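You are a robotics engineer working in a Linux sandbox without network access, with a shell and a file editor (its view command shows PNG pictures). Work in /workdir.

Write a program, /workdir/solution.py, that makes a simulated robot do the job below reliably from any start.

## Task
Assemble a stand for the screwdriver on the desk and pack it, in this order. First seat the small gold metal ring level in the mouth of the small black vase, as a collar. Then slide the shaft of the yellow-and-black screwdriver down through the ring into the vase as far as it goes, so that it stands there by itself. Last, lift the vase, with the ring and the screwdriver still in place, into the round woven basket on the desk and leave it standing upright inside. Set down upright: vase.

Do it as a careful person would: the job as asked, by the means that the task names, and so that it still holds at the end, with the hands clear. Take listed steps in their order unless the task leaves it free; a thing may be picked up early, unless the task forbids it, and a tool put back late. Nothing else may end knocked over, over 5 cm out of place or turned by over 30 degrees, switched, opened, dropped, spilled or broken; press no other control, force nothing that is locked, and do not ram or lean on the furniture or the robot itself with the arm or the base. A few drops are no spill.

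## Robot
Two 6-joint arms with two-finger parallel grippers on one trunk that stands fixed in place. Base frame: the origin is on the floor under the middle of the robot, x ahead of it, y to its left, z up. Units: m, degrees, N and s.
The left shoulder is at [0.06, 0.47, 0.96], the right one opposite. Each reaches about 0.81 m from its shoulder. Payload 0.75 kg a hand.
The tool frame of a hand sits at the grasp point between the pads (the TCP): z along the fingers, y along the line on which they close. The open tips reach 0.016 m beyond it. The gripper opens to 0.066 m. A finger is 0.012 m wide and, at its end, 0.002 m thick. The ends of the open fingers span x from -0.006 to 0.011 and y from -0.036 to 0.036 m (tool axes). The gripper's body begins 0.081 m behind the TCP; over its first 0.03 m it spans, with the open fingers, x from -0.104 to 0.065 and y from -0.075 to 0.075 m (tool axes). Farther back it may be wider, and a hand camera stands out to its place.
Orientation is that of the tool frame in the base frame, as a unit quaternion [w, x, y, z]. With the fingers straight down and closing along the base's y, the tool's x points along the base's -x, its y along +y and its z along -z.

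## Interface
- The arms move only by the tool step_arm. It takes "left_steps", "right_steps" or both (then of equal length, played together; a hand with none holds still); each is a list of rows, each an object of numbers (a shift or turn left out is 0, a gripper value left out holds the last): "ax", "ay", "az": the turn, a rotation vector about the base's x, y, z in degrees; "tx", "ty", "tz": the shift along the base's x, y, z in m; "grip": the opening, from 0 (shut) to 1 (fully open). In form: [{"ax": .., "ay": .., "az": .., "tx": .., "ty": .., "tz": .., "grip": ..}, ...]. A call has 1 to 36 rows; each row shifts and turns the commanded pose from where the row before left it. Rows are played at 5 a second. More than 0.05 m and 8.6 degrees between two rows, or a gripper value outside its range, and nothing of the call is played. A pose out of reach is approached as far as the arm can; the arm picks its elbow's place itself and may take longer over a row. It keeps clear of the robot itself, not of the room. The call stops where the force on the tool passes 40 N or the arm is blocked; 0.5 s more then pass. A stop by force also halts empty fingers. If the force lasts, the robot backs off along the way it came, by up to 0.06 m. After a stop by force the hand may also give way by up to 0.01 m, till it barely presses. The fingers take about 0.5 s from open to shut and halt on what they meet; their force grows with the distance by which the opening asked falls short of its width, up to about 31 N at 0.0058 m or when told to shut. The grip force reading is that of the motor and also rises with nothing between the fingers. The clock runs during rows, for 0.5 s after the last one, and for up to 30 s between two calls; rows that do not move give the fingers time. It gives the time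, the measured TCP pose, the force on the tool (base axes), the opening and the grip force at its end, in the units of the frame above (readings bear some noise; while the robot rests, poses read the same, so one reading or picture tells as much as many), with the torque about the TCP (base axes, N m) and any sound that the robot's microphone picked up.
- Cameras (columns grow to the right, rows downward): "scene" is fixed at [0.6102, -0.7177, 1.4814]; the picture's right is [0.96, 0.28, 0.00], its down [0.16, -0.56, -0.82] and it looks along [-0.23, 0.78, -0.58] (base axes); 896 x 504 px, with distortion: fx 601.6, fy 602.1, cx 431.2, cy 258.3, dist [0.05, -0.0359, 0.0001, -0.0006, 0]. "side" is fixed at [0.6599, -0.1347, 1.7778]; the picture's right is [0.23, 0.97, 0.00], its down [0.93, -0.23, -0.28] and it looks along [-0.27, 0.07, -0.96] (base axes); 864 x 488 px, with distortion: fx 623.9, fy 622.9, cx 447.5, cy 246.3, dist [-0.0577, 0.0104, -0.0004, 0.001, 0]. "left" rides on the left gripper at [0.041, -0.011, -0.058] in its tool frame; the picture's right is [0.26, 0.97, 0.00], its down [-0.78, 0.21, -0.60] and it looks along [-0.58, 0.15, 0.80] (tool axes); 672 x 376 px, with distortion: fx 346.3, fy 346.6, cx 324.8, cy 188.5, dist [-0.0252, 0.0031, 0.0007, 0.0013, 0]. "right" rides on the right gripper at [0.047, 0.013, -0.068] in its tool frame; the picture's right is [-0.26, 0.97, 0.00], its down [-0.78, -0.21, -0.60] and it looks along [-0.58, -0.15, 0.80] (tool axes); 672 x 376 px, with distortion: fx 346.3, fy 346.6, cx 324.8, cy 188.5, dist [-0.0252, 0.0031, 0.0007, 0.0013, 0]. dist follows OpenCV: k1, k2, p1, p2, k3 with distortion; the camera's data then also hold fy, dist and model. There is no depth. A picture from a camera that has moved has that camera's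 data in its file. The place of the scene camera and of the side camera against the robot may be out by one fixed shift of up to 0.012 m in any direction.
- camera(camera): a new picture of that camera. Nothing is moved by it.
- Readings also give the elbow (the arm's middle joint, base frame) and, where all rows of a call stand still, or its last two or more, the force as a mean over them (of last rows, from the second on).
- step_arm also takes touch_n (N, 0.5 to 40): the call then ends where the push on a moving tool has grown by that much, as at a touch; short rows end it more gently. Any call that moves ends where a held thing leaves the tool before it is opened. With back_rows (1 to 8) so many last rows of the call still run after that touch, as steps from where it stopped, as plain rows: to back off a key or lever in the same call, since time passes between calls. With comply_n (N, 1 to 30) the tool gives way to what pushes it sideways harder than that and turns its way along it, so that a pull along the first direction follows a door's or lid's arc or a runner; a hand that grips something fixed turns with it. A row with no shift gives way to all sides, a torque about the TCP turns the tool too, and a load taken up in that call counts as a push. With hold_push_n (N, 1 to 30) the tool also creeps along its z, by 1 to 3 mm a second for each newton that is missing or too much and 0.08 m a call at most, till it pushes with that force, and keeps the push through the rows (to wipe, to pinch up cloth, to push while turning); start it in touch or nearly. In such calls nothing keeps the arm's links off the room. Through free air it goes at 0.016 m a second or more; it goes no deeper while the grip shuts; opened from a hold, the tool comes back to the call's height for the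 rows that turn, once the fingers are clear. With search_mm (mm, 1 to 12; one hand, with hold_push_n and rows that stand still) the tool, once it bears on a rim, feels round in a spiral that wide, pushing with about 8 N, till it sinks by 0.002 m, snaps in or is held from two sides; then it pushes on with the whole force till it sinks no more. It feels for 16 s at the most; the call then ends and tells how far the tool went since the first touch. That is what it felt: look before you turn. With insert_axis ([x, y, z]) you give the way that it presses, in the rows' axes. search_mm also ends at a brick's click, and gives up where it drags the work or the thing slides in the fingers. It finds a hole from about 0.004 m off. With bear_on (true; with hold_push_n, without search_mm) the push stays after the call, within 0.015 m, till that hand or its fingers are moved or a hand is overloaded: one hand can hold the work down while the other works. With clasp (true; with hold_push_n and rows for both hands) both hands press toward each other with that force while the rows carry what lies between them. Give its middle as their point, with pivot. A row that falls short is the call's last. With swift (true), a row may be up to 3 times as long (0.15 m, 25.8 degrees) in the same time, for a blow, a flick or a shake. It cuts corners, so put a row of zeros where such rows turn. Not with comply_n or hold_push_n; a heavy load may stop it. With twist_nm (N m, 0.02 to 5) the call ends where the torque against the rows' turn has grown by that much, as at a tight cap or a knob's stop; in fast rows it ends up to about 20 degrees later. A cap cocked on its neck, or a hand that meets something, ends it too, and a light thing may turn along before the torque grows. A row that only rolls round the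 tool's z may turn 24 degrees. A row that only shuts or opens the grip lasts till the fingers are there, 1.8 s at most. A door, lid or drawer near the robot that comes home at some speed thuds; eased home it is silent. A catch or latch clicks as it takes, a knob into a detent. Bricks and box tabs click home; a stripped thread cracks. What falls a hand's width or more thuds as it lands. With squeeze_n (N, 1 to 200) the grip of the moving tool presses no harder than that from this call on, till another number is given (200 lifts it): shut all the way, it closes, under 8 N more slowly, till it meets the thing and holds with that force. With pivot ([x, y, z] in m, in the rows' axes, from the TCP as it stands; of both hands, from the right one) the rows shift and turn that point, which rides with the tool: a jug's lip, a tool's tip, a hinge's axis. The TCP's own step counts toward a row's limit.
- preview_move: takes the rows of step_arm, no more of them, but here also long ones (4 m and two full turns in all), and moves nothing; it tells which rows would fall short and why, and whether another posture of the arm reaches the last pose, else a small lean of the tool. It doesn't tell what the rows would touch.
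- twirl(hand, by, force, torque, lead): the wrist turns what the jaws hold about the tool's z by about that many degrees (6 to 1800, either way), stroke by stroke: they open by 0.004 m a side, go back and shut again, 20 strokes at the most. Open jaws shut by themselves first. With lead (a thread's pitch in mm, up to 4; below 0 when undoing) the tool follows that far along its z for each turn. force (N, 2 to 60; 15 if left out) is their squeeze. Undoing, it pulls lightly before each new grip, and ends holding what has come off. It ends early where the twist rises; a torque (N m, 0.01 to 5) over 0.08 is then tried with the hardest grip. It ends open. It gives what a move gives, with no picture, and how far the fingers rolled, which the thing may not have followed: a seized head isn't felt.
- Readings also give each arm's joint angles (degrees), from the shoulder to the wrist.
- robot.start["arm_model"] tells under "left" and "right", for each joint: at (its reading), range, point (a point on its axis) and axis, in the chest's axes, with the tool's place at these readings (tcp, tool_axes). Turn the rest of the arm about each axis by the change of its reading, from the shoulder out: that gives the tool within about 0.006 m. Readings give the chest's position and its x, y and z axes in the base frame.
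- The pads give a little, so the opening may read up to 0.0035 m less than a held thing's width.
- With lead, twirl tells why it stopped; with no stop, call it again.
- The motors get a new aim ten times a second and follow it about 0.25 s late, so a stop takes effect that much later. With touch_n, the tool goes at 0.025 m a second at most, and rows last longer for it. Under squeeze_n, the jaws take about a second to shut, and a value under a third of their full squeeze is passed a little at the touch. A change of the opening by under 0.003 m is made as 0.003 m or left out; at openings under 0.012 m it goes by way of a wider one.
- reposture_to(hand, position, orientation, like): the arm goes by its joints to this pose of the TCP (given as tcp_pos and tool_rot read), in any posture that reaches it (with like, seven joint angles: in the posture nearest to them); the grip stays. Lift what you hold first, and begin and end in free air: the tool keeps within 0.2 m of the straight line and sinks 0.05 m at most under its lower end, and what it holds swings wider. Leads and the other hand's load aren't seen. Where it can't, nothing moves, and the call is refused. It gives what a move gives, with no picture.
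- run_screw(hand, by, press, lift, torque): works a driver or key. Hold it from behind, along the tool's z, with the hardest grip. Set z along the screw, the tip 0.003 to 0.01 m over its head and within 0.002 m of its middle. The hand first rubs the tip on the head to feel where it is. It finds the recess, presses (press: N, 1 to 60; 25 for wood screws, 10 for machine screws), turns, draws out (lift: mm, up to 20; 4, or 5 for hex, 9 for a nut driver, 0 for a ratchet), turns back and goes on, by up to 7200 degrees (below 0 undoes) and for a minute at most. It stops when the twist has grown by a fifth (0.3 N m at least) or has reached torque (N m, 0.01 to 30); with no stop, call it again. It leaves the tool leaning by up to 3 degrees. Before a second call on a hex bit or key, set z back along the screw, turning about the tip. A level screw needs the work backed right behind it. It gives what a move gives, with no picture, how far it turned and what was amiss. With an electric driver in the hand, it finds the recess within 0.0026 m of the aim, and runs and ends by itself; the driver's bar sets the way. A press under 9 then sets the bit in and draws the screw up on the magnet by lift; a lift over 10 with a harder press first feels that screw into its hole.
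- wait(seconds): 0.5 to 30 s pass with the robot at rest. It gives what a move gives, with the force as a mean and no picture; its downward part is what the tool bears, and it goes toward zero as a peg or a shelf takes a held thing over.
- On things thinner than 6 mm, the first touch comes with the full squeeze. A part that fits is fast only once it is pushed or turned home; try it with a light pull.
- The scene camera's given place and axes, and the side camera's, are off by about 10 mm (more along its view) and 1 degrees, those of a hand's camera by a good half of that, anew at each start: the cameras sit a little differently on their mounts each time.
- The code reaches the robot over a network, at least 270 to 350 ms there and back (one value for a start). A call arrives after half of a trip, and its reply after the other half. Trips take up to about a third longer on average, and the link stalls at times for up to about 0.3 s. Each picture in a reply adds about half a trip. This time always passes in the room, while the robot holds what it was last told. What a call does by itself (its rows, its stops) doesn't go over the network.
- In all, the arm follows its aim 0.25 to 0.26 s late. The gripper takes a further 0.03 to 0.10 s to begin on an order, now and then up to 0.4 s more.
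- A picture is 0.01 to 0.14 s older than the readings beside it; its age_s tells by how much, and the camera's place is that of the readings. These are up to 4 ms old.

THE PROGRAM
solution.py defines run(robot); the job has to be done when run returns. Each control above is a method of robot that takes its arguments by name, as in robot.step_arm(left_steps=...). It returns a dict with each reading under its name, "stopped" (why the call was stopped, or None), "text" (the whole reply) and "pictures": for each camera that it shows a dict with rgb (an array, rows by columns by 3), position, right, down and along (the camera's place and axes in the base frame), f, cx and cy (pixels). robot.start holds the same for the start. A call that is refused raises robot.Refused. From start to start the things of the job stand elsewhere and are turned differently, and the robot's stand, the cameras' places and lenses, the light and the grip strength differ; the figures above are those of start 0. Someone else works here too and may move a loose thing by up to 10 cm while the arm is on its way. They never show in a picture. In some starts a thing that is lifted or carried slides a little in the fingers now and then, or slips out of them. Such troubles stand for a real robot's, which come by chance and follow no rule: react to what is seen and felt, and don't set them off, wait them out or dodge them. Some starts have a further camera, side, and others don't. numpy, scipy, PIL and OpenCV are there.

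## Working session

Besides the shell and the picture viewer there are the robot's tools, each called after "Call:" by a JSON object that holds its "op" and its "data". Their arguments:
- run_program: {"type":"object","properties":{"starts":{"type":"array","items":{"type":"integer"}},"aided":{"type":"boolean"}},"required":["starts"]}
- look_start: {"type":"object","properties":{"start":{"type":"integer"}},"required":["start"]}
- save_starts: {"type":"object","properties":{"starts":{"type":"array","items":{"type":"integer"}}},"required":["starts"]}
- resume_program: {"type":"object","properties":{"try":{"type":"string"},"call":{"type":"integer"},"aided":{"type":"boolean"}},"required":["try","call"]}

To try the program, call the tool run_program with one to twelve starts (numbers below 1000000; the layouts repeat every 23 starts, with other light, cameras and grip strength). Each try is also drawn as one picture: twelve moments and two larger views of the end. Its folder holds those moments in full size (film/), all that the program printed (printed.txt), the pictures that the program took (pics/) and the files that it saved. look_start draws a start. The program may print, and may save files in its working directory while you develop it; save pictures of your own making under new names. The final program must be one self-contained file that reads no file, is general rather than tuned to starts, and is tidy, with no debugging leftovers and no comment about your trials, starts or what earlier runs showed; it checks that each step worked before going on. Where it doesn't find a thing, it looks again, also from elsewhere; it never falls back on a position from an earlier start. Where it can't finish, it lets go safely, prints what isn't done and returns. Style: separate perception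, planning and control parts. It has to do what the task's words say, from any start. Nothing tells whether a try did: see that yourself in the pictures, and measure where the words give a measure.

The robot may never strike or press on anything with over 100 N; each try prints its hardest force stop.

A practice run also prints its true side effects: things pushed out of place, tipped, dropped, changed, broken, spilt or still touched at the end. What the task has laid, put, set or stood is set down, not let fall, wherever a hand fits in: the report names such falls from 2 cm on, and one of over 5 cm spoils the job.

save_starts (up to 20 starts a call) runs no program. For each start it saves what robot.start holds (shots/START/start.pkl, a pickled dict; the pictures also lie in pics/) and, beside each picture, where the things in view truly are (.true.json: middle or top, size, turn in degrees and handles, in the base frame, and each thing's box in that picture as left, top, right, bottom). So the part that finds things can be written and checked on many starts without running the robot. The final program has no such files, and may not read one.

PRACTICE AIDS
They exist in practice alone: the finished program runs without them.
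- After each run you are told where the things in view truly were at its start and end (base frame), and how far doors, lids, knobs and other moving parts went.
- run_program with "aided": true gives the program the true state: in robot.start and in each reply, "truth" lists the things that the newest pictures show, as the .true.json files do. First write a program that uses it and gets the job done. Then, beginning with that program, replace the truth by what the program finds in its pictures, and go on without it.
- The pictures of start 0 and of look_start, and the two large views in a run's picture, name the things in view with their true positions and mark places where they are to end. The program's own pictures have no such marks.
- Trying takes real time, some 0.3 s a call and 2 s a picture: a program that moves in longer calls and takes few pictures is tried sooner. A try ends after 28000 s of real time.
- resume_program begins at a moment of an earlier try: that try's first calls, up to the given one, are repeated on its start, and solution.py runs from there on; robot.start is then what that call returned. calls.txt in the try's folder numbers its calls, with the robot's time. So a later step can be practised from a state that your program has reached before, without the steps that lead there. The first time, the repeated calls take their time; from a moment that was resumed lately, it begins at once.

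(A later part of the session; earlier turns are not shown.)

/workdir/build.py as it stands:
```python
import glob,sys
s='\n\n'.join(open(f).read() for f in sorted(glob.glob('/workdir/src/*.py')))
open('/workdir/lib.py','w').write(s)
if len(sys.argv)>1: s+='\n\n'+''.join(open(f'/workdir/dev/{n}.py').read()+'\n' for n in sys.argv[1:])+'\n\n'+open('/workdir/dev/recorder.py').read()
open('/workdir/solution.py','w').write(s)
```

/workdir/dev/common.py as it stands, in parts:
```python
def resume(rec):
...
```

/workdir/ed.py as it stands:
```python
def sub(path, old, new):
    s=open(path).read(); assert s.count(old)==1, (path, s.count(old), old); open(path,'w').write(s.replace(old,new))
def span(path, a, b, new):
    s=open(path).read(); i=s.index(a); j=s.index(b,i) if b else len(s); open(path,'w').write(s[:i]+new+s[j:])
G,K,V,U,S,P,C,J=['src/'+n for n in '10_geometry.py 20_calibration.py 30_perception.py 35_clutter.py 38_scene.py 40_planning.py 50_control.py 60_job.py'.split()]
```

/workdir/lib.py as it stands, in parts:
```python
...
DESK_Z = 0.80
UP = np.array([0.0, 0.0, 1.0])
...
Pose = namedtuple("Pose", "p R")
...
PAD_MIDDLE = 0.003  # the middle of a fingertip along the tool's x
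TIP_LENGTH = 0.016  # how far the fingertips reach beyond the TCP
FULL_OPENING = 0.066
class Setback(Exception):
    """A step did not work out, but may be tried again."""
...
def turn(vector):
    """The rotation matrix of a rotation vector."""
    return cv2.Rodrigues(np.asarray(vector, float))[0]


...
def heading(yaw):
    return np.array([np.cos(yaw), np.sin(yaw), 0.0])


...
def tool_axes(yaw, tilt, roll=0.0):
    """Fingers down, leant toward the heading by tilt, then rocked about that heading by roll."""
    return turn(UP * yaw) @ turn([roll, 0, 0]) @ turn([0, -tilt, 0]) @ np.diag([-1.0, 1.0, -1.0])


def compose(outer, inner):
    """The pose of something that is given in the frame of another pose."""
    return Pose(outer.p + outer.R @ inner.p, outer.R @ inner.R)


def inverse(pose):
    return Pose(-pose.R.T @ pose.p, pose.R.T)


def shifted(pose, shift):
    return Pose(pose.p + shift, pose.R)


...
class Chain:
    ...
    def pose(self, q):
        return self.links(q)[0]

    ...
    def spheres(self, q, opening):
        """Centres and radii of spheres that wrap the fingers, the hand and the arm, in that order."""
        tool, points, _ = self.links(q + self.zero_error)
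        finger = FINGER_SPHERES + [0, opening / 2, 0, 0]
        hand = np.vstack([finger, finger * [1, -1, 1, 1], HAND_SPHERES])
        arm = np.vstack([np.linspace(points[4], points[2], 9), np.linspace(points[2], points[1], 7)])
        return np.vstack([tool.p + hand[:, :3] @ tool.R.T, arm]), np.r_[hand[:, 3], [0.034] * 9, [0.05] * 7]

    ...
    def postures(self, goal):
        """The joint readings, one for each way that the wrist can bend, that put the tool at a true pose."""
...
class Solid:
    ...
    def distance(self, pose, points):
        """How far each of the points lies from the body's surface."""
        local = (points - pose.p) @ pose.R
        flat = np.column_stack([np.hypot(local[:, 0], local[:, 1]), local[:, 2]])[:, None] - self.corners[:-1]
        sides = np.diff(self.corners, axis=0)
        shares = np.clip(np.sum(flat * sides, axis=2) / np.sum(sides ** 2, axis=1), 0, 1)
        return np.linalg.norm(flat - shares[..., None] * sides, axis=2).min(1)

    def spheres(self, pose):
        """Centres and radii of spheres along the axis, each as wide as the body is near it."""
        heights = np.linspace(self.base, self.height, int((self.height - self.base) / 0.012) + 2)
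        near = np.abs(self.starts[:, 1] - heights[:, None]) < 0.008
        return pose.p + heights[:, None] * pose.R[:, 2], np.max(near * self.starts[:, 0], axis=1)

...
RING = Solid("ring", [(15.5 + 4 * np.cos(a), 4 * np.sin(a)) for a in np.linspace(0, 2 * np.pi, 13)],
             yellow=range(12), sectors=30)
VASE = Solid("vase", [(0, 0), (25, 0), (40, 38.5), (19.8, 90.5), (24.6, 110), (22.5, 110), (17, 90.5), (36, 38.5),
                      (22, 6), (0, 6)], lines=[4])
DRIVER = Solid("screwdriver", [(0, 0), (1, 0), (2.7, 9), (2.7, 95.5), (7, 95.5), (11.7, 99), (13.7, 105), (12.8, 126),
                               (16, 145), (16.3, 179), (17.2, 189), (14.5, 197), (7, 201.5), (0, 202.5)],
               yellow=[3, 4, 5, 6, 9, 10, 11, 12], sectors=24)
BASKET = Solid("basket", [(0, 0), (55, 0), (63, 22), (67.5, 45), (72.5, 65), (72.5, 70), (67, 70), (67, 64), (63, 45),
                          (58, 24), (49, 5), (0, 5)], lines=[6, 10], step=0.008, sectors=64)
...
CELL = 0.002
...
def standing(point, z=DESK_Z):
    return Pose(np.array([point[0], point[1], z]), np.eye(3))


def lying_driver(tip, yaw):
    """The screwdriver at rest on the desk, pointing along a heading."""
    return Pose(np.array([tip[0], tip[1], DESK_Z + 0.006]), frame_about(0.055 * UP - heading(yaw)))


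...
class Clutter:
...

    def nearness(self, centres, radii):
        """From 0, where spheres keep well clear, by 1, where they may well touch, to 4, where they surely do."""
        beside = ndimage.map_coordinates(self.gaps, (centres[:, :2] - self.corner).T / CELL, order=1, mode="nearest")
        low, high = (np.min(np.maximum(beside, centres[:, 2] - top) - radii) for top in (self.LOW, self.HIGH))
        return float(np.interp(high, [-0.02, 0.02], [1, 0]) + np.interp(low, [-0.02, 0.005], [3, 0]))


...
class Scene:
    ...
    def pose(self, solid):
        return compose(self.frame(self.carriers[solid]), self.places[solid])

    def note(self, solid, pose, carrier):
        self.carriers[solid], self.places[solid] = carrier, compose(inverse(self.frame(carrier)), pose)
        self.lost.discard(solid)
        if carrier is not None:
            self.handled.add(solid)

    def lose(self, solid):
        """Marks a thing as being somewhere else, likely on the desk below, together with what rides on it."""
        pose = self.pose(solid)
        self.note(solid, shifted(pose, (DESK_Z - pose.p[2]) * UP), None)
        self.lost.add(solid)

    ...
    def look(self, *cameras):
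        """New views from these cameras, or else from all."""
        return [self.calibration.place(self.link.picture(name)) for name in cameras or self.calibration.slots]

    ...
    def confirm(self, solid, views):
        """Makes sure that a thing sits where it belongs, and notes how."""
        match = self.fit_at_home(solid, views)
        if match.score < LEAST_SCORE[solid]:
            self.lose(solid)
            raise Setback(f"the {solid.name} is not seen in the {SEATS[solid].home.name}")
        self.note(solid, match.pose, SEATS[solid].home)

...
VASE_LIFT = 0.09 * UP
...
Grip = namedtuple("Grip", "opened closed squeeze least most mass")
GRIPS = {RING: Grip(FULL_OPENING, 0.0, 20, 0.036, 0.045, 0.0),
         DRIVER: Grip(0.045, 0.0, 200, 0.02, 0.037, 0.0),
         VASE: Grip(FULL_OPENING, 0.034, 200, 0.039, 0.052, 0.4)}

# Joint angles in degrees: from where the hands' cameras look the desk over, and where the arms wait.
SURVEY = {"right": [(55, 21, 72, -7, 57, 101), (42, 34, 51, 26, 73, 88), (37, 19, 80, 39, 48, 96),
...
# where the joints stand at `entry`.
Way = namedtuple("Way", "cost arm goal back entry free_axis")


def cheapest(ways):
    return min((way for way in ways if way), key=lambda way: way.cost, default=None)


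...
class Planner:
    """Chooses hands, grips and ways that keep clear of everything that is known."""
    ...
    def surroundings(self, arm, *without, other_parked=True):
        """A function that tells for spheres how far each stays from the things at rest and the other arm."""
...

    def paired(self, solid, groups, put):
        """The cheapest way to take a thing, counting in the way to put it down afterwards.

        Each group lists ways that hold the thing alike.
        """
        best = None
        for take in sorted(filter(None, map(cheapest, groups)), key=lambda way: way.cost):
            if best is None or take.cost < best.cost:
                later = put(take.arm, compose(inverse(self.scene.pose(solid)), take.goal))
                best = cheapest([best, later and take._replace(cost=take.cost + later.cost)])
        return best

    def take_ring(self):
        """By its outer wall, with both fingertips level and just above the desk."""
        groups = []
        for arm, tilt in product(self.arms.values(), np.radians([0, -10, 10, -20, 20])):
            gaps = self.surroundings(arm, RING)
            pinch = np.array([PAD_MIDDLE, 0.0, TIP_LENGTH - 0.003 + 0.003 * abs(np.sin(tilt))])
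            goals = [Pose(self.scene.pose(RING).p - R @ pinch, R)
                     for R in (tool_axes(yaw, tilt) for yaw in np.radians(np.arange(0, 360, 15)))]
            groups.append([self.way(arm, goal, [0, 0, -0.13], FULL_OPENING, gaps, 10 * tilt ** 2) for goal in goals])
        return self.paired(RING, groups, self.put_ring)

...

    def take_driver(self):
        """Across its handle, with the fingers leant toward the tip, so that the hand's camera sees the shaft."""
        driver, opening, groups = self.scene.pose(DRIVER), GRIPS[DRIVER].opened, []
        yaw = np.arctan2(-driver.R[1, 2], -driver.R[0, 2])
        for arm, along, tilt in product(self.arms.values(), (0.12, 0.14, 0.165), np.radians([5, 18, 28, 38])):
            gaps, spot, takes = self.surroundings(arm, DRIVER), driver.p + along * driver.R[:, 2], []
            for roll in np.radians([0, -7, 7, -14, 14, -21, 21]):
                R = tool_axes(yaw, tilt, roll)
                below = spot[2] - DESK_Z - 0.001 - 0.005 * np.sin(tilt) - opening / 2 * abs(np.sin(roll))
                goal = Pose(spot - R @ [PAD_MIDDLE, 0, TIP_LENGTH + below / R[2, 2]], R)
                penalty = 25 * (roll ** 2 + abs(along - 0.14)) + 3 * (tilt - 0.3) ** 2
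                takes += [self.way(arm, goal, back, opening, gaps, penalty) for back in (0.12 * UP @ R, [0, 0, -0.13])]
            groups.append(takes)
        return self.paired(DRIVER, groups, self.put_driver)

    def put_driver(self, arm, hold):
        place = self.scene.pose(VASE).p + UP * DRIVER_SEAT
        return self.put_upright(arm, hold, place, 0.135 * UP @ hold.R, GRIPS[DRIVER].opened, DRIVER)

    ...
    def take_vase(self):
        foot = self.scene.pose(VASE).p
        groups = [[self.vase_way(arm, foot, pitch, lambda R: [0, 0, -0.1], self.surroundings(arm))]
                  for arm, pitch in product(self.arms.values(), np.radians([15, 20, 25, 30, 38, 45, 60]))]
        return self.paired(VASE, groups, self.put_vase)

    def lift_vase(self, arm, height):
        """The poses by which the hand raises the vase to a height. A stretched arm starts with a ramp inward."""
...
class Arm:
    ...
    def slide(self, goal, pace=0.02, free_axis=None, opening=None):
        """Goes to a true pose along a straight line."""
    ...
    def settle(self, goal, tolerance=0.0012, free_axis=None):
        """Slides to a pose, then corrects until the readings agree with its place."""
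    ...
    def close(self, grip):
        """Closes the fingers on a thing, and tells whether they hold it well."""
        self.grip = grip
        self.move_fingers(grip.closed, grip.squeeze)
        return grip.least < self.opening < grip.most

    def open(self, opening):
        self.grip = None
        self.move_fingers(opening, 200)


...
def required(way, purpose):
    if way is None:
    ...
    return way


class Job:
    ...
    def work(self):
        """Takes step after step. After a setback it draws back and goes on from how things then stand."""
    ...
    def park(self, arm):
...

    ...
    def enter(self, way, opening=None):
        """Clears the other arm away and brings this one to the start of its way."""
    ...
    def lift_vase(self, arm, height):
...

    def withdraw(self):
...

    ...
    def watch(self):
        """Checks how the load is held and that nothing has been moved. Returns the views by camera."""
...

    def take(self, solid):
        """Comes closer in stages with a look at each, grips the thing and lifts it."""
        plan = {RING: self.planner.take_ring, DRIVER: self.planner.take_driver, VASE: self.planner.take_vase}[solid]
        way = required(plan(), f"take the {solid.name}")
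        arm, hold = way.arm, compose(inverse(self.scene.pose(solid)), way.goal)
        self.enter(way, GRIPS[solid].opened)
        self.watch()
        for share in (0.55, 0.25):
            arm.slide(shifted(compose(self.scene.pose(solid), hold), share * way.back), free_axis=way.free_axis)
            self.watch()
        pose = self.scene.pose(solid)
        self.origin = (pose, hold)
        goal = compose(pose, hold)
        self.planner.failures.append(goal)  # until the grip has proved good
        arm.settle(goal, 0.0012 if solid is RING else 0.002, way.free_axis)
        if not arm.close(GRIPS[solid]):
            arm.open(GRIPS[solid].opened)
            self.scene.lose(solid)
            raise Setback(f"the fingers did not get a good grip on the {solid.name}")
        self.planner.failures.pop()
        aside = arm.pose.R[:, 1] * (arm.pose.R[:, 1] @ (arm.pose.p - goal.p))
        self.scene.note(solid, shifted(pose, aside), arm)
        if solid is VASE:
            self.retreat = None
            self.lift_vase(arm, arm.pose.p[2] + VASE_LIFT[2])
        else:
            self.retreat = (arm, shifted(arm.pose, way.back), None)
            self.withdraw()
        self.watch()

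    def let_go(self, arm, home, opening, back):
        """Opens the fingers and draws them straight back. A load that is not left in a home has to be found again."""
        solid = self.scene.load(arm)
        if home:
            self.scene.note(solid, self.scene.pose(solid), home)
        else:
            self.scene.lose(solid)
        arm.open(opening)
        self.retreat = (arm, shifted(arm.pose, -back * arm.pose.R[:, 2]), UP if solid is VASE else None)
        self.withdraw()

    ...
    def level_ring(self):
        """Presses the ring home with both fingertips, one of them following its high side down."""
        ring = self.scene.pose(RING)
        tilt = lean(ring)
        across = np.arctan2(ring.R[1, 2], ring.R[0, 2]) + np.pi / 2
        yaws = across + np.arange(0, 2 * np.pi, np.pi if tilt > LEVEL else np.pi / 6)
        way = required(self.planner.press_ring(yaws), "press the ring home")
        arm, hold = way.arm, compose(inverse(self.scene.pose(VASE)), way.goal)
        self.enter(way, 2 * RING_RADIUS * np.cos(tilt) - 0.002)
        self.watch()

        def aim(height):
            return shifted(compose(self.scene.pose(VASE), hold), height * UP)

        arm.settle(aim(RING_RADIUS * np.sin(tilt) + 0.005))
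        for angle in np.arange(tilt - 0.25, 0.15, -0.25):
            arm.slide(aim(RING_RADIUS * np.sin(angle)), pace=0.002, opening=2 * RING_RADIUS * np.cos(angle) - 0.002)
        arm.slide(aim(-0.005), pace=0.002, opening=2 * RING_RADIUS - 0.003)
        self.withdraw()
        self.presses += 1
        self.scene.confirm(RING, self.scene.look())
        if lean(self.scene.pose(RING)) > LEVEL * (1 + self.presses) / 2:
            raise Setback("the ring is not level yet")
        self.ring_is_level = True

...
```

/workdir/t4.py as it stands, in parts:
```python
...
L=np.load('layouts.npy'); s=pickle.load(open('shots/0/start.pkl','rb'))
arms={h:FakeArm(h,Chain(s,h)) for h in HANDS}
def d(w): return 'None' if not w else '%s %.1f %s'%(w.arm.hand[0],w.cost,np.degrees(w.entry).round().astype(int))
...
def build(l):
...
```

```bash
cd /workdir && cat > e.py <<'E'
from ed import *
sub(J,'''        self.presses += 1
        self.scene.confirm(RING, self.scene.look())
''','''        self.presses += 1
        close_up = self.scene.look(arm.hand)
        self.park(arm)
        self.scene.confirm(RING, close_up + self.scene.look())
''')
sub(P,'''         VASE: Grip(FULL_OPENING, 0.034, 200, 0.039, 0.052, 0.4)}
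''','''         VASE: Grip(FULL_OPENING, 0.034, 200, 0.039, 0.052, 0.4)}
SHAFT_GRIP = Grip(0.028, 0.0, 200, 0.001, 0.009, 0.0)
''')
sub(P,'''Way = namedtuple("Way", "cost arm goal back entry free_axis")
''','''Way = namedtuple("Way", "cost arm goal back entry free_axis")
Drag = namedtuple("Drag", "cost way shift")  # a way to a thing, and how to shift it along the desk from there
DRAG_COST = 6.0
''')
sub(P,'''    def paired(self, solid, groups, put):
        """The cheapest way to take a thing, counting in the way to put it down afterwards.
''','''    def paired(self, pose, groups, put):
        """The cheapest way to take a thing from a pose, counting in the way to put it down afterwards.
''')
sub(P,'compose(inverse(self.scene.pose(solid)), take.goal))','compose(inverse(pose), take.goal))')
sub(P,'self.paired(RING, groups','self.paired(self.scene.pose(RING), groups')
sub(P,'self.paired(VASE, groups','self.paired(self.scene.pose(VASE), groups')
span(P,'    def take_driver','    def put_driver','''    def astride(self, arm, driver, along, tilt, opening):
        """Ways to put the fingers astride the lying screwdriver, so far from its tip and leant toward the tip."""
        gaps, spot, ways = self.surroundings(arm, DRIVER), driver.p + along * driver.R[:, 2], []
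        for roll in np.radians([0, -7, 7, -14, 14, -21, 21]):
            R = tool_axes(np.arctan2(-driver.R[1, 2], -driver.R[0, 2]), tilt, roll)
            below = spot[2] - DESK_Z - 0.001 - 0.005 * abs(np.sin(tilt)) - opening / 2 * abs(np.sin(roll))
            goal = Pose(spot - R @ [PAD_MIDDLE, 0, TIP_LENGTH + below / R[2, 2]], R)
            penalty = 25 * (roll ** 2 + abs(along - 0.14)) + 3 * (tilt - 0.3) ** 2
            if below > 0.004:
                ways += [self.way(arm, goal, back, opening, gaps, penalty) for back in (0.12 * UP @ R, [0, 0, -0.13])]
        return ways

    def take_driver(self, shift=0.0):
        """Across its handle, so that the hand's camera sees the shaft. With a shift: once it has been dragged."""
        driver = shifted(self.scene.pose(DRIVER), shift)
        holds = product(self.arms.values(), (0.12, 0.14, 0.165), np.radians([5, 18, 28, 38]))
        groups = [self.astride(arm, driver, along, tilt, GRIPS[DRIVER].opened) for arm, along, tilt in holds]
        return self.paired(driver, groups, self.put_driver)

    def drag_driver(self):
        """A way to pinch the screwdriver by its shaft or its end, and to draw it to where its handle has more room."""
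        driver, bodies = self.scene.pose(DRIVER), self.scene.bodies(DRIVER)
        way = cheapest(way for arm, along, tilt in product(self.arms.values(), (0.03, 0.07), np.radians([-20, 0, 20, 38]))
                       for way in self.astride(arm, driver, along, tilt, SHAFT_GRIP.opened))

        def room(shift):
            centres, radii = DRIVER.spheres(shifted(driver, shift))
            gaps = [solid.distance(pose, centres) for solid, pose in bodies] + [self.scene.clutter.beside(centres)]
            return min(0.05, np.min(gaps - radii))

        options = [length * heading(yaw) for length in (0.03, 0.05, 0.07) for yaw in np.radians(np.arange(-120, 121, 30))]
        options = [shift for shift in options if min(room(shift / 4), room(shift / 2)) > min(0.005, room(0.0))]
        options.sort(key=lambda shift: 0.2 * np.linalg.norm(shift) - room(shift))
        for shift in options[:4] if way else []:
            later = way.arm.chain.postures(shifted(way.goal, shift)) and self.take_driver(shift)
            if later:
                return Drag(DRAG_COST + way.cost + later.cost, way, shift)
        return None

''')
sub(U,'''    def nearness(self, centres, radii):
        """From 0, where spheres keep well clear, by 1, where they may well touch, to 4, where they surely do."""
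        beside = ndimage.map_coordinates(self.gaps, (centres[:, :2] - self.corner).T / CELL, order=1, mode="nearest")
''','''    def beside(self, points):
        """How far each of the points lies beside the clutter, seen from above."""
        return ndimage.map_coordinates(self.gaps, (points[:, :2] - self.corner).T / CELL, order=1, mode="nearest")

    def nearness(self, centres, radii):
        """From 0, where spheres keep well clear, by 1, where they may well touch, to 4, where they surely do."""
        beside = self.beside(centres)
''')
E
python3 e.py; python3 build.py; cat > t34.py <<'E'
from t4 import *
import time
def dropped(seed):
    rng=np.random.default_rng(seed); l=L[seed%23]; sc=build(l); base=sc.pose(DRIVER)
    def gap(p):
        c,r=DRIVER.spheres(p)
        return min([np.min(sc.clutter.beside(c)-r)]+[np.min(o.distance(q,c)-r) for o,q in sc.bodies(DRIVER,RING)])
    sc.note(RING,standing(l[0:2],.911),VASE)
    for k in range(200):
        dv=(rng.uniform(.05,.1)*heading(rng.uniform(0,6.28)) if rng.random()<.3 else 0)+np.array([rng.uniform(-.12,.02),0,0]); yaw=rng.normal()*.2
        p=lying_driver(base.p+dv+.14*(heading(yaw)-heading(0)),yaw)
        if gap(p)>.005: break
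    side=heading(yaw+np.pi/2)*rng.choice([-1,-1,1]); 
    for k in range(int(rng.uniform(10,45))):
        if gap(shifted(p,.002*side))<0: break
        p=shifted(p,.002*side)
    sc.note(DRIVER,p,None); pl=Planner(arms,sc); t=time.time(); w=pl.take_driver(); t1=time.time()-t
    out=f'{seed} d{(p.p-base.p)[:2].round(2)} y{np.degrees(yaw):.0f} gap {gap(p):.3f} '+(f'{w.arm.hand[0]} {w.cost:.1f}' if w else 'NONE')+f' {t1:.0f}s'
    if not w or w.cost>DRAG_COST:
        t=time.time(); d=pl.drag_driver(); out+=' | drag '+(f'{d.way.arm.hand[0]} {d.way.cost:.1f} {d.cost:.1f} {d.shift[:2].round(2)}' if d else 'NONE')+f' {time.time()-t:.0f}s'
    return out
if __name__=='__main__':
    from multiprocessing import Pool
    R=Pool(2).map(dropped,range(int(sys.argv[1]),int(sys.argv[2])),1); print(len(R)); print('\n'.join(r for r in R if '|' in r))
E
timeout 570 python3 t34.py 0 70
```

```text
70
0 d[-0.08 -0.03] y7 gap 0.000 NONE 1s | drag NONE 0s
2 d[-0.09 -0.02] y9 gap 0.000 NONE 1s | drag r 8.4 15.8 [-0.02  0.04] 2s
8 d[ 0.   -0.07] y-16 gap 0.002 NONE 1s | drag NONE 0s
15 d[-0.03 -0.1 ] y-16 gap 0.004 NONE 1s | drag r 2.3 9.3 [0.   0.05] 2s
16 d[-0.06  0.  ] y12 gap 0.001 NONE 1s | drag r 2.6 8.9 [0.   0.05] 2s
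23 d[-0.03 -0.04] y-1 gap 0.002 NONE 1s | drag NONE 0s
24 d[-0.08 -0.08] y-13 gap 0.002 NONE 1s | drag r 2.7 9.6 [0.   0.05] 2s
25 d[-0.06 -0.04] y0 gap 0.006 NONE 1s | drag r 3.2 9.8 [0.   0.05] 2s
26 d[-0.08 -0.01] y13 gap 0.002 NONE 1s | drag r 21.5 28.6 [-0.02  0.04] 2s
27 d[-0.07 -0.01] y11 gap 0.001 NONE 1s | drag l 9.8 16.8 [0.   0.05] 2s
33 d[-0.04 -0.02] y7 gap 0.000 NONE 1s | drag NONE 0s
35 d[-0.05  0.01] y13 gap 0.002 NONE 1s | drag r 5.3 12.3 [-0.02  0.04] 1s
38 d[-0.08 -0.01] y9 gap 0.001 NONE 1s | drag r 2.5 9.3 [0.   0.05] 2s
39 d[-0.04 -0.03] y2 gap 0.001 NONE 1s | drag r 2.8 9.3 [0.   0.05] 2s
40 d[-0.03 -0.06] y-9 gap 0.002 NONE 2s | drag r 2.8 9.6 [0.   0.05] 2s
42 d[-0.06 -0.  ] y9 gap 0.009 l 6.4 2s | drag r 2.3 8.4 [0.   0.05] 2s
47 d[-0.05 -0.12] y-22 gap 0.001 NONE 1s | drag r 2.4 9.6 [0.   0.05] 2s
48 d[-0.04 -0.03] y2 gap 0.002 NONE 1s | drag r 2.8 10.3 [-0.02  0.04] 2s
49 d[-0.04 -0.03] y3 gap 0.001 NONE 1s | drag r 3.4 9.7 [-0.03  0.06] 2s
50 d[-0.   -0.01] y8 gap 0.000 NONE 1s | drag r 2.7 9.0 [-0.03  0.06] 2s
54 d[ 0.02 -0.04] y-6 gap 0.008 NONE 1s | drag NONE 0s
58 d[-0.03 -0.1 ] y-24 gap 0.000 NONE 1s | drag NONE 0s
62 d[-0.02 -0.06] y-5 gap 0.000 NONE 1s | drag r 2.3 8.9 [0.   0.05] 1s
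64 d[-0.07 -0.1 ] y-16 gap 0.000 NONE 1s | drag NONE 0s
69 d[-0.05  0.05] y31 gap 0.002 NONE 1s | drag r 3.7 10.3 [-0.02  0.04] 1s
```

```bash
cd /workdir && cat > e.py <<'E'
from ed import *
sub('t34.py','def dropped(seed):','def dropped(seed,raw=False):')
sub('t34.py','pl=Planner(arms,sc); t=','pl=Planner(arms,sc)\n    if raw: return sc,pl\n    t=')
E
python3 e.py; cat > t35.py <<'E'
from t34 import *
for seed in map(int,sys.argv[1:]):
    sc,pl=dropped(seed,True); d=sc.pose(DRIVER); b=sc.pose(BASKET).p; rel=(b-d.p); al=rel@d.R[:,2]
    print(seed,'tip',d.p[:2].round(3),'basket',b[:2].round(3),'along %.3f lat %.3f'%(al,np.linalg.norm((rel-al*d.R[:,2])[:2])))
    for along in (.012,.03,.07,.165,.19):
        print('   ',along,[ (lambda w:'-' if not w else '%s%.0f'%(w.arm.hand[0],w.cost))(cheapest(w for a in arms.values() for w in pl.astride(a,d,along,np.radians(t),.028 if along<.1 else .042))) for t in (-45,-30,-20,0,20,38,50)])
E
python3 t35.py 0 8 23 33 54 58 64 26
```

```text
0 tip [ 0.603 -0.15 ] basket [ 0.506 -0.237] along 0.107 lat 0.074
    0.012 ['-', '-', '-', '-', '-', '-', '-']
    0.03 ['-', '-', '-', '-', '-', '-', '-']
    0.07 ['-', '-', '-', '-', '-', '-', '-']
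    0.165 ['-', '-', '-', '-', '-', '-', '-']
    0.19 ['-', '-', '-', 'r7', 'r2', '-', '-']
8 tip [ 0.633 -0.144] basket [ 0.478 -0.183] along 0.138 lat 0.079
    0.012 ['-', '-', '-', '-', '-', '-', '-']
    0.03 ['-', '-', '-', '-', '-', '-', '-']
    0.07 ['-', '-', '-', '-', '-', '-', '-']
    0.165 ['-', '-', '-', '-', '-', '-', '-']
    0.19 ['-', '-', '-', '-', '-', '-', '-']
23 tip [ 0.649 -0.16 ] basket [ 0.506 -0.237] along 0.142 lat 0.079
    0.012 ['-', '-', '-', '-', '-', '-', '-']
    0.03 ['-', '-', '-', '-', '-', '-', '-']
    0.07 ['-', '-', '-', '-', '-', '-', '-']
    0.165 ['-', '-', '-', '-', '-', '-', '-']
    0.19 ['-', '-', '-', '-', '-', '-', '-']
33 tip [ 0.593 -0.093] basket [ 0.461 -0.187] along 0.142 lat 0.078
    0.012 ['-', '-', '-', '-', '-', '-', '-']
    0.03 ['-', '-', '-', '-', '-', '-', '-']
    0.07 ['-', '-', '-', '-', '-', '-', '-']
    0.165 ['-', '-', '-', '-', '-', '-', '-']
    0.19 ['-', '-', '-', '-', '-', '-', '-']
54 tip [ 0.65  -0.114] basket [ 0.478 -0.183] along 0.163 lat 0.087
    0.012 ['-', '-', '-', '-', '-', '-', '-']
    0.03 ['-', '-', '-', '-', '-', '-', '-']
    0.07 ['-', '-', '-', '-', '-', '-', '-']
    0.165 ['-', '-', '-', '-', '-', '-', '-']
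    0.19 ['-', '-', '-', '-', '-', '-', '-']
58 tip [ 0.65  -0.175] basket [ 0.469 -0.179] along 0.162 lat 0.078
    0.012 ['-', '-', '-', '-', '-', '-', '-']
    0.03 ['-', '-', '-', '-', '-', '-', '-']
    0.07 ['-', '-', '-', 'r6', '-', '-', '-']
    0.165 ['-', '-', '-', '-', '-', '-', '-']
    0.19 ['-', '-', '-', '-', '-', '-', '-']
64 tip [ 0.611 -0.117] basket [ 0.424 -0.144] along 0.171 lat 0.079
    0.012 ['-', '-', '-', '-', '-', '-', '-']
    0.03 ['-', '-', '-', '-', 'r8', '-', '-']
    0.07 ['-', '-', '-', 'r4', '-', '-', '-']
    0.165 ['-', '-', '-', '-', '-', '-', '-']
    0.19 ['-', '-', '-', '-', '-', '-', '-']
26 tip [ 0.549 -0.081] basket [ 0.425 -0.191] along 0.146 lat 0.079
    0.012 ['-', '-', '-', '-', '-', '-', '-']
    0.03 ['-', '-', '-', '-', '-', '-', '-']
    0.07 ['-', '-', '-', 'r22', '-', '-', '-']
    0.165 ['-', '-', '-', '-', '-', '-', '-']
    0.19 ['-', '-', '-', '-', '-', '-', '-']
```

```bash
cd /workdir && cat > t35.py <<'E'
from t34 import *
def astride(self, arm, driver, along, tilt, opening, flip):
    gaps, spot, ways = self.surroundings(arm, DRIVER), driver.p + along * driver.R[:, 2], []
    for roll in np.radians([0, -7, 7, -14, 14, -21, 21,-28,28,-35,35]):
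        R = tool_axes(np.arctan2(-driver.R[1, 2], -driver.R[0, 2]), tilt, roll)@turn(UP*flip)
        below = spot[2] - DESK_Z - 0.001 - 0.005 * abs(np.sin(tilt)) - opening / 2 * abs(np.sin(roll))
        goal = Pose(spot - R @ [PAD_MIDDLE, 0, TIP_LENGTH + below / R[2, 2]], R)
        if below > 0.002:
            for back in (0.12 * UP @ R, [0, 0, -0.13]):
                w=self.way(arm, goal, back, opening, gaps, 0)
                if w: ways.append((w.cost,arm.hand[0],np.degrees(roll)))
    return ways
for seed in map(int,sys.argv[1:]):
    sc,pl=dropped(seed,True); d=sc.pose(DRIVER); b=sc.pose(BASKET).p; rel=(b-d.p); al=rel@d.R[:,2]
    print(seed,'tip',d.p[:2].round(3),'basket',b[:2].round(3),'along %.3f lat %.3f'%(al,np.linalg.norm((rel-al*d.R[:,2])[:2])))
    for along in (.02,.05,.08):
        print('   ',along,*[[ (lambda w:'-' if not w else '%s%.0f/%.0f'%(w[1],w[0],w[2]))(min([w for a in arms.values() for w in astride(pl,a,d,along,np.radians(t),.018,flip)],default=None)) for t in (-10,0,8,15,22,30)] for flip in (0,np.pi)])
E
python3 t35.py 0 8 23 33 54 58 64 26 | tr -d "'"
```

```text
0 tip [ 0.603 -0.15 ] basket [ 0.506 -0.237] along 0.107 lat 0.074
    0.02 [-, -, -, r11/-14, -, -] [-, -, -, -, -, -]
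    0.05 [-, -, -, -, -, -] [-, -, -, -, -, -]
    0.08 [-, -, -, -, -, -] [-, -, -, -, -, -]
8 tip [ 0.633 -0.144] basket [ 0.478 -0.183] along 0.138 lat 0.079
    0.02 [-, r7/21, r4/14, -, -, -] [-, r3/21, r1/21, r2/14, -, -]
    0.05 [r5/28, r6/14, -, -, -, -] [r4/28, -, -, -, -, -]
    0.08 [-, -, -, -, -, -] [-, -, -, -, -, -]
23 tip [ 0.649 -0.16 ] basket [ 0.506 -0.237] along 0.142 lat 0.079
    0.02 [-, -, -, -, r8/-7, -] [-, -, r1/21, r1/14, -, -]
    0.05 [-, r2/28, r5/7, r12/-7, -, -] [-, -, -, -, -, -]
    0.08 [-, -, -, -, -, -] [-, -, -, -, -, -]
33 tip [ 0.593 -0.093] basket [ 0.461 -0.187] along 0.142 lat 0.078
    0.02 [-, -, r4/14, r5/0, r3/-7, -] [-, r25/21, r1/14, r1/7, -, -]
    0.05 [-, r2/28, r11/0, r4/-7, r11/-21, -] [-, -, -, -, r6/-21, -]
    0.08 [-, -, -, -, -, -] [-, -, -, -, -, -]
54 tip [ 0.65  -0.114] basket [ 0.478 -0.183] along 0.163 lat 0.087
    0.02 [-, -, -, -, r3/14, r2/7] [-, -, -, r8/14, -, -]
    0.05 [-, -, r10/14, -, -, -] [-, r3/28, r2/21, r3/14, -, -]
    0.08 [-, r29/14, -, -, -, -] [r19/28, -, -, -, -, -]
58 tip [ 0.65  -0.175] basket [ 0.469 -0.179] along 0.162 lat 0.078
    0.02 [-, r5/21, r3/21, r3/14, r4/7, -] [-, r3/21, r2/14, r1/14, -, -]
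    0.05 [r5/28, r4/21, r3/14, -, -, -] [r5/28, r2/21, r1/14, r1/7, -, -]
    0.08 [r4/28, -, -, -, -, -] [-, -, -, -, -, -]
64 tip [ 0.611 -0.117] basket [ 0.424 -0.144] along 0.171 lat 0.079
    0.02 [-, r3/21, r1/14, r1/14, r1/7, r2/0] [-, r2/21, r0/14, r1/14, -, -]
    0.05 [r5/28, r1/14, r2/14, r12/0, -, -] [r5/28, r0/14, r0/14, r1/7, -, -]
    0.08 [r2/21, r2/14, -, -, -, -] [r2/28, r9/7, -, -, -, -]
26 tip [ 0.549 -0.081] basket [ 0.425 -0.191] along 0.146 lat 0.079
    0.02 [-, r2/21, r1/7, r0/-7, r1/-14, -] [-, r1/21, r0/7, r1/-7, -, -]
    0.05 [r10/28, r1/14, r1/0, r1/-14, r1/-21, -] [r6/28, r3/14, r2/-7, r1/-14, r1/-21, -]
    0.08 [-, -, r5/-21, r2/-28, r3/-28, -] [-, -, r4/-21, r2/-28, -, -]
```

```bash
cd /workdir && cat > e.py <<'E'
from ed import *
sub(P,'SHAFT_GRIP = Grip(0.028,','SHAFT_GRIP = Grip(0.018,')
sub(P,'''Drag = namedtuple("Drag", "cost way shift")  # a way to a thing, and how to shift it along the desk from there
DRAG_COST = 6.0
''','''# A way to a thing, the grip to take there, and the shift by which to draw the thing along the desk.
Drag = namedtuple("Drag", "cost way grip shift")
DRAG_COST = 5.0
''')
span(P,'    def astride','    def take_driver','''    def astride(self, arm, driver, along, tilt, opening, spins=(0.0,)):
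        """Ways to put the fingers astride the lying screwdriver, so far from its tip and leant toward the tip."""
        gaps, spot, ways = self.surroundings(arm, DRIVER), driver.p + along * driver.R[:, 2], []
        for roll, spin in product(np.radians([0, -7, 7, -14, 14, -21, 21]), spins):
            R = tool_axes(np.arctan2(-driver.R[1, 2], -driver.R[0, 2]), tilt, roll) @ turn(UP * spin)
            below = spot[2] - DESK_Z - 0.001 - 0.005 * np.sin(tilt) - opening / 2 * abs(np.sin(roll))
            goal = Pose(spot - R @ [PAD_MIDDLE, 0, TIP_LENGTH + below / R[2, 2]], R)
            penalty = 25 * (roll ** 2 + abs(along - 0.14)) + 3 * (tilt - 0.3) ** 2
            if below > 0.002:
                ways += [self.way(arm, goal, back, opening, gaps, penalty) for back in (0.12 * UP @ R, [0, 0, -0.13])]
        return ways

''')
span(P,'    def drag_driver','    def put_driver','''    def roomier_places(self, solid):
        """Shifts along the desk, but not toward its near edge, that give a thing more room; the best comes first."""
        def room(shift):
            centres, radii = solid.spheres(shifted(self.scene.pose(solid), shift))
            gaps = [other.distance(pose, centres) for other, pose in self.scene.bodies(solid)]
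            return min(0.05, np.min(np.array(gaps + [self.scene.clutter.beside(centres)]) - radii))

        shifts = [length * heading(yaw) for length in (0.03, 0.05, 0.07) for yaw in np.radians(np.arange(-120, 121, 30))]
        shifts = [shift for shift in shifts if min(room(shift / 4), room(shift / 2)) > min(0.005, room(0.0))]
        return sorted(shifts, key=lambda shift: 0.2 * np.linalg.norm(shift) - room(shift))

    def drag_driver(self):
        """By its shaft or by its very end, to a place from which the screwdriver can be taken."""
        holds = ((0.02, SHAFT_GRIP), (0.05, SHAFT_GRIP), (0.186, GRIPS[DRIVER]))
        driver, tilts = self.scene.pose(DRIVER), np.radians([0, 8, 15, 22, 30])
        drag = cheapest(Drag(way.cost, way, grip, None)
                        for arm, (along, grip), tilt in product(self.arms.values(), holds, tilts)
                        for way in self.astride(arm, driver, along, tilt, grip.opened, (0.0, np.pi)) if way)
        places = self.roomier_places(DRIVER) if drag else []
        for shift in [shift for shift in places if drag.way.arm.chain.postures(shifted(drag.way.goal, shift))][:4]:
            later = self.take_driver(shift)
            if later:
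                return drag._replace(cost=DRAG_COST + drag.cost + later.cost, shift=shift)
        return None

''')
sub(P,'''        shifts = [length * heading(yaw) for length in (0.03, 0.05, 0.07) for yaw in np.radians(np.arange(-120, 121, 30))]
        shifts = [shift for shift in shifts if min(room(shift / 4), room(shift / 2)) > min(0.005, room(0.0))]
        return sorted(shifts, key''','''        every = [length * heading(yaw) for length in (0.03, 0.05, 0.07) for yaw in np.radians(np.arange(-120, 121, 30))]
        free = [shift for shift in every if min(room(shift / 4), room(shift / 2)) > min(0.005, room(0.0))]
        return sorted(free, key''')
sub('t34.py',"{d.shift[:2].round(2)}'","{d.shift[:2].round(2)} a{compose(inverse(p),d.way.goal).p[2]:.2f}'")
E
python3 e.py; python3 build.py; timeout 570 python3 t34.py 0 110
```

```text
110
0 d[-0.08 -0.03] y7 gap 0.000 r 6.0 1s | drag r 2.1 8.1 [0.   0.05] a0.19 4s
2 d[-0.09 -0.02] y9 gap 0.000 NONE 1s | drag r 3.3 9.8 [-0.02  0.04] a0.02 5s
8 d[ 0.   -0.07] y-16 gap 0.002 NONE 1s | drag r 5.4 10.6 [-0.03  0.06] a0.03 4s
15 d[-0.03 -0.1 ] y-16 gap 0.004 NONE 1s | drag r 2.3 8.2 [0.   0.05] a0.05 4s
16 d[-0.06  0.  ] y12 gap 0.001 NONE 1s | drag r 2.3 7.6 [0.   0.05] a0.05 4s
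23 d[-0.03 -0.04] y-1 gap 0.002 NONE 1s | drag r 5.0 10.2 [-0.03  0.06] a0.03 3s
24 d[-0.08 -0.08] y-13 gap 0.002 NONE 2s | drag r 2.8 8.7 [0.   0.05] a0.05 5s
25 d[-0.06 -0.04] y0 gap 0.006 NONE 1s | drag r 2.5 8.1 [0.   0.05] a0.05 4s
26 d[-0.08 -0.01] y13 gap 0.002 NONE 1s | drag r 3.7 9.7 [0.   0.05] a0.03 5s
27 d[-0.07 -0.01] y11 gap 0.001 NONE 2s | drag r 3.7 10.0 [-0.02  0.04] a0.03 6s
33 d[-0.04 -0.02] y7 gap 0.000 NONE 1s | drag r 4.1 10.4 [-0.02  0.04] a0.03 4s
35 d[-0.05  0.01] y13 gap 0.002 NONE 1s | drag r 4.6 10.6 [-0.02  0.04] a0.06 3s
38 d[-0.08 -0.01] y9 gap 0.001 NONE 1s | drag r 2.4 8.1 [0.   0.05] a0.05 5s
39 d[-0.04 -0.03] y2 gap 0.001 NONE 1s | drag r 2.3 7.8 [0.   0.05] a0.05 4s
40 d[-0.03 -0.06] y-9 gap 0.002 NONE 2s | drag r 2.8 8.6 [0.   0.05] a0.05 5s
42 d[-0.06 -0.  ] y9 gap 0.009 l 6.4 2s | drag r 2.3 7.8 [-0.02  0.04] a0.05 6s
47 d[-0.05 -0.12] y-22 gap 0.001 NONE 2s | drag r 2.3 8.5 [0.   0.05] a0.05 5s
48 d[-0.04 -0.03] y2 gap 0.002 NONE 1s | drag r 2.4 8.0 [0.   0.05] a0.05 4s
49 d[-0.04 -0.03] y3 gap 0.001 NONE 1s | drag r 2.9 8.8 [0.   0.05] a0.05 4s
50 d[-0.   -0.01] y8 gap 0.000 NONE 2s | drag r 2.6 8.6 [-0.02  0.04] a0.05 5s
54 d[ 0.02 -0.04] y-6 gap 0.008 NONE 1s | drag r 6.0 12.4 [-0.02  0.04] a0.02 3s
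58 d[-0.03 -0.1 ] y-24 gap 0.000 NONE 1s | drag r 4.0 10.6 [-0.03  0.06] a0.06 3s
62 d[-0.02 -0.06] y-5 gap 0.000 NONE 1s | drag r 2.3 7.9 [0.   0.05] a0.05 4s
64 d[-0.07 -0.1 ] y-16 gap 0.000 NONE 1s | drag r 3.3 9.2 [-0.03  0.06] a0.06 4s
69 d[-0.05  0.05] y31 gap 0.002 NONE 1s | drag r 3.0 8.6 [-0.02  0.04] a0.05 3s
78 d[ 0.   -0.06] y-4 gap 0.000 r 6.7 1s | drag r 2.5 8.4 [0.   0.05] a0.19 3s
81 d[-0.1  -0.05] y-8 gap 0.001 l 5.6 1s | drag r 1.8 7.4 [0.   0.05] a0.19 4s
84 d[-0.04 -0.13] y-27 gap 0.007 NONE 1s | drag r 2.3 7.6 [0.04 0.02] a0.05 4s
86 d[-0.09 -0.02] y8 gap 0.001 NONE 2s | drag r 3.4 9.4 [-0.02  0.04] a0.02 6s
89 d[-0.01 -0.02] y12 gap 0.000 NONE 1s | drag r 4.3 10.6 [-0.02  0.04] a0.03 3s
91 d[-0.08 -0.05] y-3 gap 0.002 NONE 2s | drag l 3.2 9.0 [0.   0.05] a0.19 6s
98 d[ 0.   -0.01] y6 gap 0.009 NONE 1s | drag r 2.8 8.4 [-0.02  0.04] a0.05 3s
100 d[-0.03 -0.02] y9 gap 0.001 NONE 1s | drag r 4.9 11.0 [-0.02  0.04] a0.03 3s
102 d[0.01 0.01] y14 gap 0.001 NONE 1s | drag r 3.8 9.7 [-0.02  0.04] a0.05 3s
103 d[-0.08 -0.02] y7 gap 0.000 NONE 1s | drag r 3.5 8.7 [-0.03  0.06] a0.02 4s
104 d[-0.03 -0.05] y-7 gap 0.001 NONE 1s | drag r 4.9 10.4 [-0.03  0.06] a0.06 3s
105 d[0.02 0.02] y23 gap 0.001 NONE 1s | drag NONE 1s
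107 d[-0.05 -0.04] y-1 gap 0.000 NONE 1s | drag r 2.3 7.9 [0.   0.05] a0.05 4s
109 d[-0.   -0.04] y0 gap 0.001 NONE 2s | drag r 2.5 7.9 [-0.03  0.06] a0.05 5s
```

```bash
cd /workdir && cat > e.py <<'E'
from ed import *
span(J,'    def take(self','    def let_go','''    def grasp(self, solid, way, grip):
        """Comes closer in stages with a look at each, and grips the thing."""
        arm, hold = way.arm, compose(inverse(self.scene.pose(solid)), way.goal)
        self.enter(way, grip.opened)
        self.watch()
        for share in (0.55, 0.25):
            arm.slide(shifted(compose(self.scene.pose(solid), hold), share * way.back), free_axis=way.free_axis)
            self.watch()
        pose = self.scene.pose(solid)
        self.origin = (pose, hold)
        goal = compose(pose, hold)
        self.planner.failures.append(goal)  # until the grip has proved good
        arm.settle(goal, 0.0012 if solid is RING else 0.002, way.free_axis)
        if not arm.close(grip):
            arm.open(grip.opened)
            self.scene.lose(solid)
            raise Setback(f"the fingers did not get a good grip on the {solid.name}")
        self.planner.failures.pop()
        aside = arm.pose.R[:, 1] * (arm.pose.R[:, 1] @ (arm.pose.p - goal.p))
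        self.scene.note(solid, shifted(pose, aside), arm)

    def take(self, solid):
        """Grips a thing, lifts it, and looks how it is held."""
        way = {RING: self.planner.take_ring, DRIVER: self.planner.take_driver, VASE: self.planner.take_vase}[solid]()
        if solid is DRIVER and (way is None or way.cost > DRAG_COST):
            way = cheapest([way, self.planner.drag_driver()])
        if isinstance(way, Drag):
            self.drag_clear(way)
            raise Setback("the screwdriver was hemmed in, and had to be drawn clear")
        self.grasp(solid, required(way, f"take the {solid.name}"), GRIPS[solid])
        if solid is VASE:
            self.retreat = None
            self.lift_vase(way.arm, way.arm.pose.p[2] + VASE_LIFT[2])
        else:
            self.retreat = (way.arm, shifted(way.arm.pose, way.back), None)
            self.withdraw()
        self.watch()

    def drag_clear(self, drag):
        arm = drag.way.arm
        self.grasp(DRIVER, drag.way, drag.grip)
        try:
            arm.slide(shifted(arm.pose, drag.shift + 0.003 * UP), pace=0.006)
        finally:
            self.let_go(arm, None, drag.grip.opened, 0.09)

''')
E
python3 e.py; cat mkstate.py; cat > dev/go.py <<'E'
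def main(rec):
    job = resume(rec); job.ring_is_level = True
    job.scene.lost.add(DRIVER)
    job.work()
    print("stops", [(i, x["stopped"][30:60]) for i, (n, k, x) in enumerate(rec.log) if x.get("stopped")])
E
python3 mkstate.py 038_start86 121; python3 build.py state common go; sed -n 118,126p runs/038_start86/calls.txt | cut -c1-80
```

```text
import pickle,sys,base64
log,notes=pickle.load(open(f'/workdir/runs/{sys.argv[1]}/log.pkl','rb')); n=int(sys.argv[2])
s=log[0][2]; start={k:s[k] for k in ('arm_model','chest position')}; start['pictures']={}; start['cameras']=s.get('cameras') or list(s['pictures'])
st=dict(start=start,cal=notes['cal'],snap=notes.get('snap',{}).get(n))
open('/workdir/dev/state.py','w').write('import pickle as _p, base64 as _b\nSTATE = _p.loads(_b.b64decode(%r))\n'%base64.b64encode(pickle.dumps(st)))
118 201.0 s reposture_to
119 202.7 s step_arm
120 205.0 s step_arm
121 208.8 s step_arm
122 209.2 s camera
123 209.8 s camera
124 210.4 s camera
125 210.9 s camera
```

Call:
{"op": "resume_program", "data": {"try": "038_start86", "call": 121, "aided": true}}

```text
start 86: the program ran to its end; ended at 393 s after 134 calls; force stops 0; side effects: none; picture: runs/039_start86/film.png
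truly, at the start (base frame, m): throwing ring middle [0.35, 0.06, 0.805], turned 0.0 degrees; clay vase middle [0.32, 0.18, 0.855], turned 0.0 degrees; cross screwdriver middle [0.48, -0.02, 0.815], turned 0.0 degrees; coiled basket middle [0.367, -0.136, 0.835], turned 173.0 degrees; display turntable switch middle [0.436, 0.16, 0.846], turned to -0.0 degrees (shut 0.0, open 36.0); clay hen middle [0.33, 0.34, 0.848], turned -90.0 degrees; voice fader middle [0.352, -0.27, 0.85], slid to 0.0 (shut 0.0, open 0.064); display turntable plate middle [0.56, 0.23, 0.841], turned to 0.0 degrees (shut 0.0, open 360.0); voice bass knob middle [0.46, -0.27, 0.85], turned to 130.0 degrees (shut 0.0, open 260.0); keys fader middle [0.352, -0.326, 0.85], slid to 0.0 (shut 0.0, open 0.064); display turntable middle [0.54, 0.23, 0.817], turned -90.0 degrees; voice treble knob middle [0.512, -0.27, 0.85], turned to 130.0 degrees (shut 0.0, open 260.0); keys bass knob middle [0.46, -0.326, 0.85], turned to 130.0 degrees (shut 0.0, open 260.0); tape fader middle [0.352, -0.382, 0.85], slid to 0.0 (shut 0.0, open 0.064); voice gain knob middle [0.564, -0.27, 0.85], turned to 0.0 degrees (shut 0.0, open 260.0); keys treble knob middle [0.512, -0.326, 0.85], turned to 130.0 degrees (shut 0.0, open 260.0)
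truly, at the end (base frame, m): throwing ring middle [0.367, -0.138, 0.913], turned -17.0 degrees; clay vase middle [0.367, -0.138, 0.86], turned -17.0 degrees; cross screwdriver middle [0.368, -0.14, 0.914], turned 13.0 degrees; coiled basket middle [0.368, -0.138, 0.835], turned 172.0 degrees; voice fader middle [0.352, -0.27, 0.85], slid to 0.0 (shut 0.0, open 0.064); keys fader middle [0.352, -0.326, 0.85], slid to 0.0 (shut 0.0, open 0.064); tape fader middle [0.352, -0.382, 0.85], slid to 0.0 (shut 0.0, open 0.064); clay hen middle [0.33, 0.34, 0.848], turned -90.0 degrees; main fader middle [0.352, -0.438, 0.85], slid to 0.0 (shut 0.0, open 0.064); voice bass knob middle [0.46, -0.27, 0.85], turned to 130.0 degrees (shut 0.0, open 260.0); keys bass knob middle [0.46, -0.326, 0.85], turned to 130.0 degrees (shut 0.0, open 260.0); display turntable switch middle [0.436, 0.16, 0.846], turned to -0.0 degrees (shut 0.0, open 36.0); tape bass knob middle [0.46, -0.382, 0.85], turned to 130.0 degrees (shut 0.0, open 260.0); record button middle [0.36, -0.495, 0.844], slid to -0.0 (shut 0.0, open 0.003); voice treble knob middle [0.512, -0.27, 0.85], turned to 130.0 degrees (shut 0.0, open 260.0); sound mixer middle [0.46, -0.38, 0.946], turned -90.0 degrees
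truly, parts that move: display turntable switch turns from 0 (shut) to 36 (open) degrees: -0 at the start, -0 to -0 on the way, -0 at the end; voice fader slides from 0 (shut) to 64 (open) mm: 0 at the start, 0 to 0 on the way, 0 at the end; display turntable plate turns from 0 (shut) to 360 (open) degrees: 0 at the start, 0 to 0 on the way, 0 at the end; voice bass knob turns from 0 (shut) to 260 (open) degrees: 130 at the start, 130 to 130 on the way, 130 at the end; keys fader slides from 0 (shut) to 64 (open) mm: 0 at the start, 0 to 0 on the way, 0 at the end; voice treble knob turns from 0 (shut) to 260 (open) degrees: 130 at the start, 130 to 130 on the way, 130 at the end; keys bass knob turns from 0 (shut) to 260 (open) degrees: 130 at the start, 130 to 130 on the way, 130 at the end; tape fader slides from 0 (shut) to 64 (open) mm: 0 at the start, 0 to 0 on the way, 0 at the end
Setback: the screwdriver was hemmed in, and had to be drawn clear.
Done: the vase stands in the basket, with the ring and the screwdriver in place.
stops []
```

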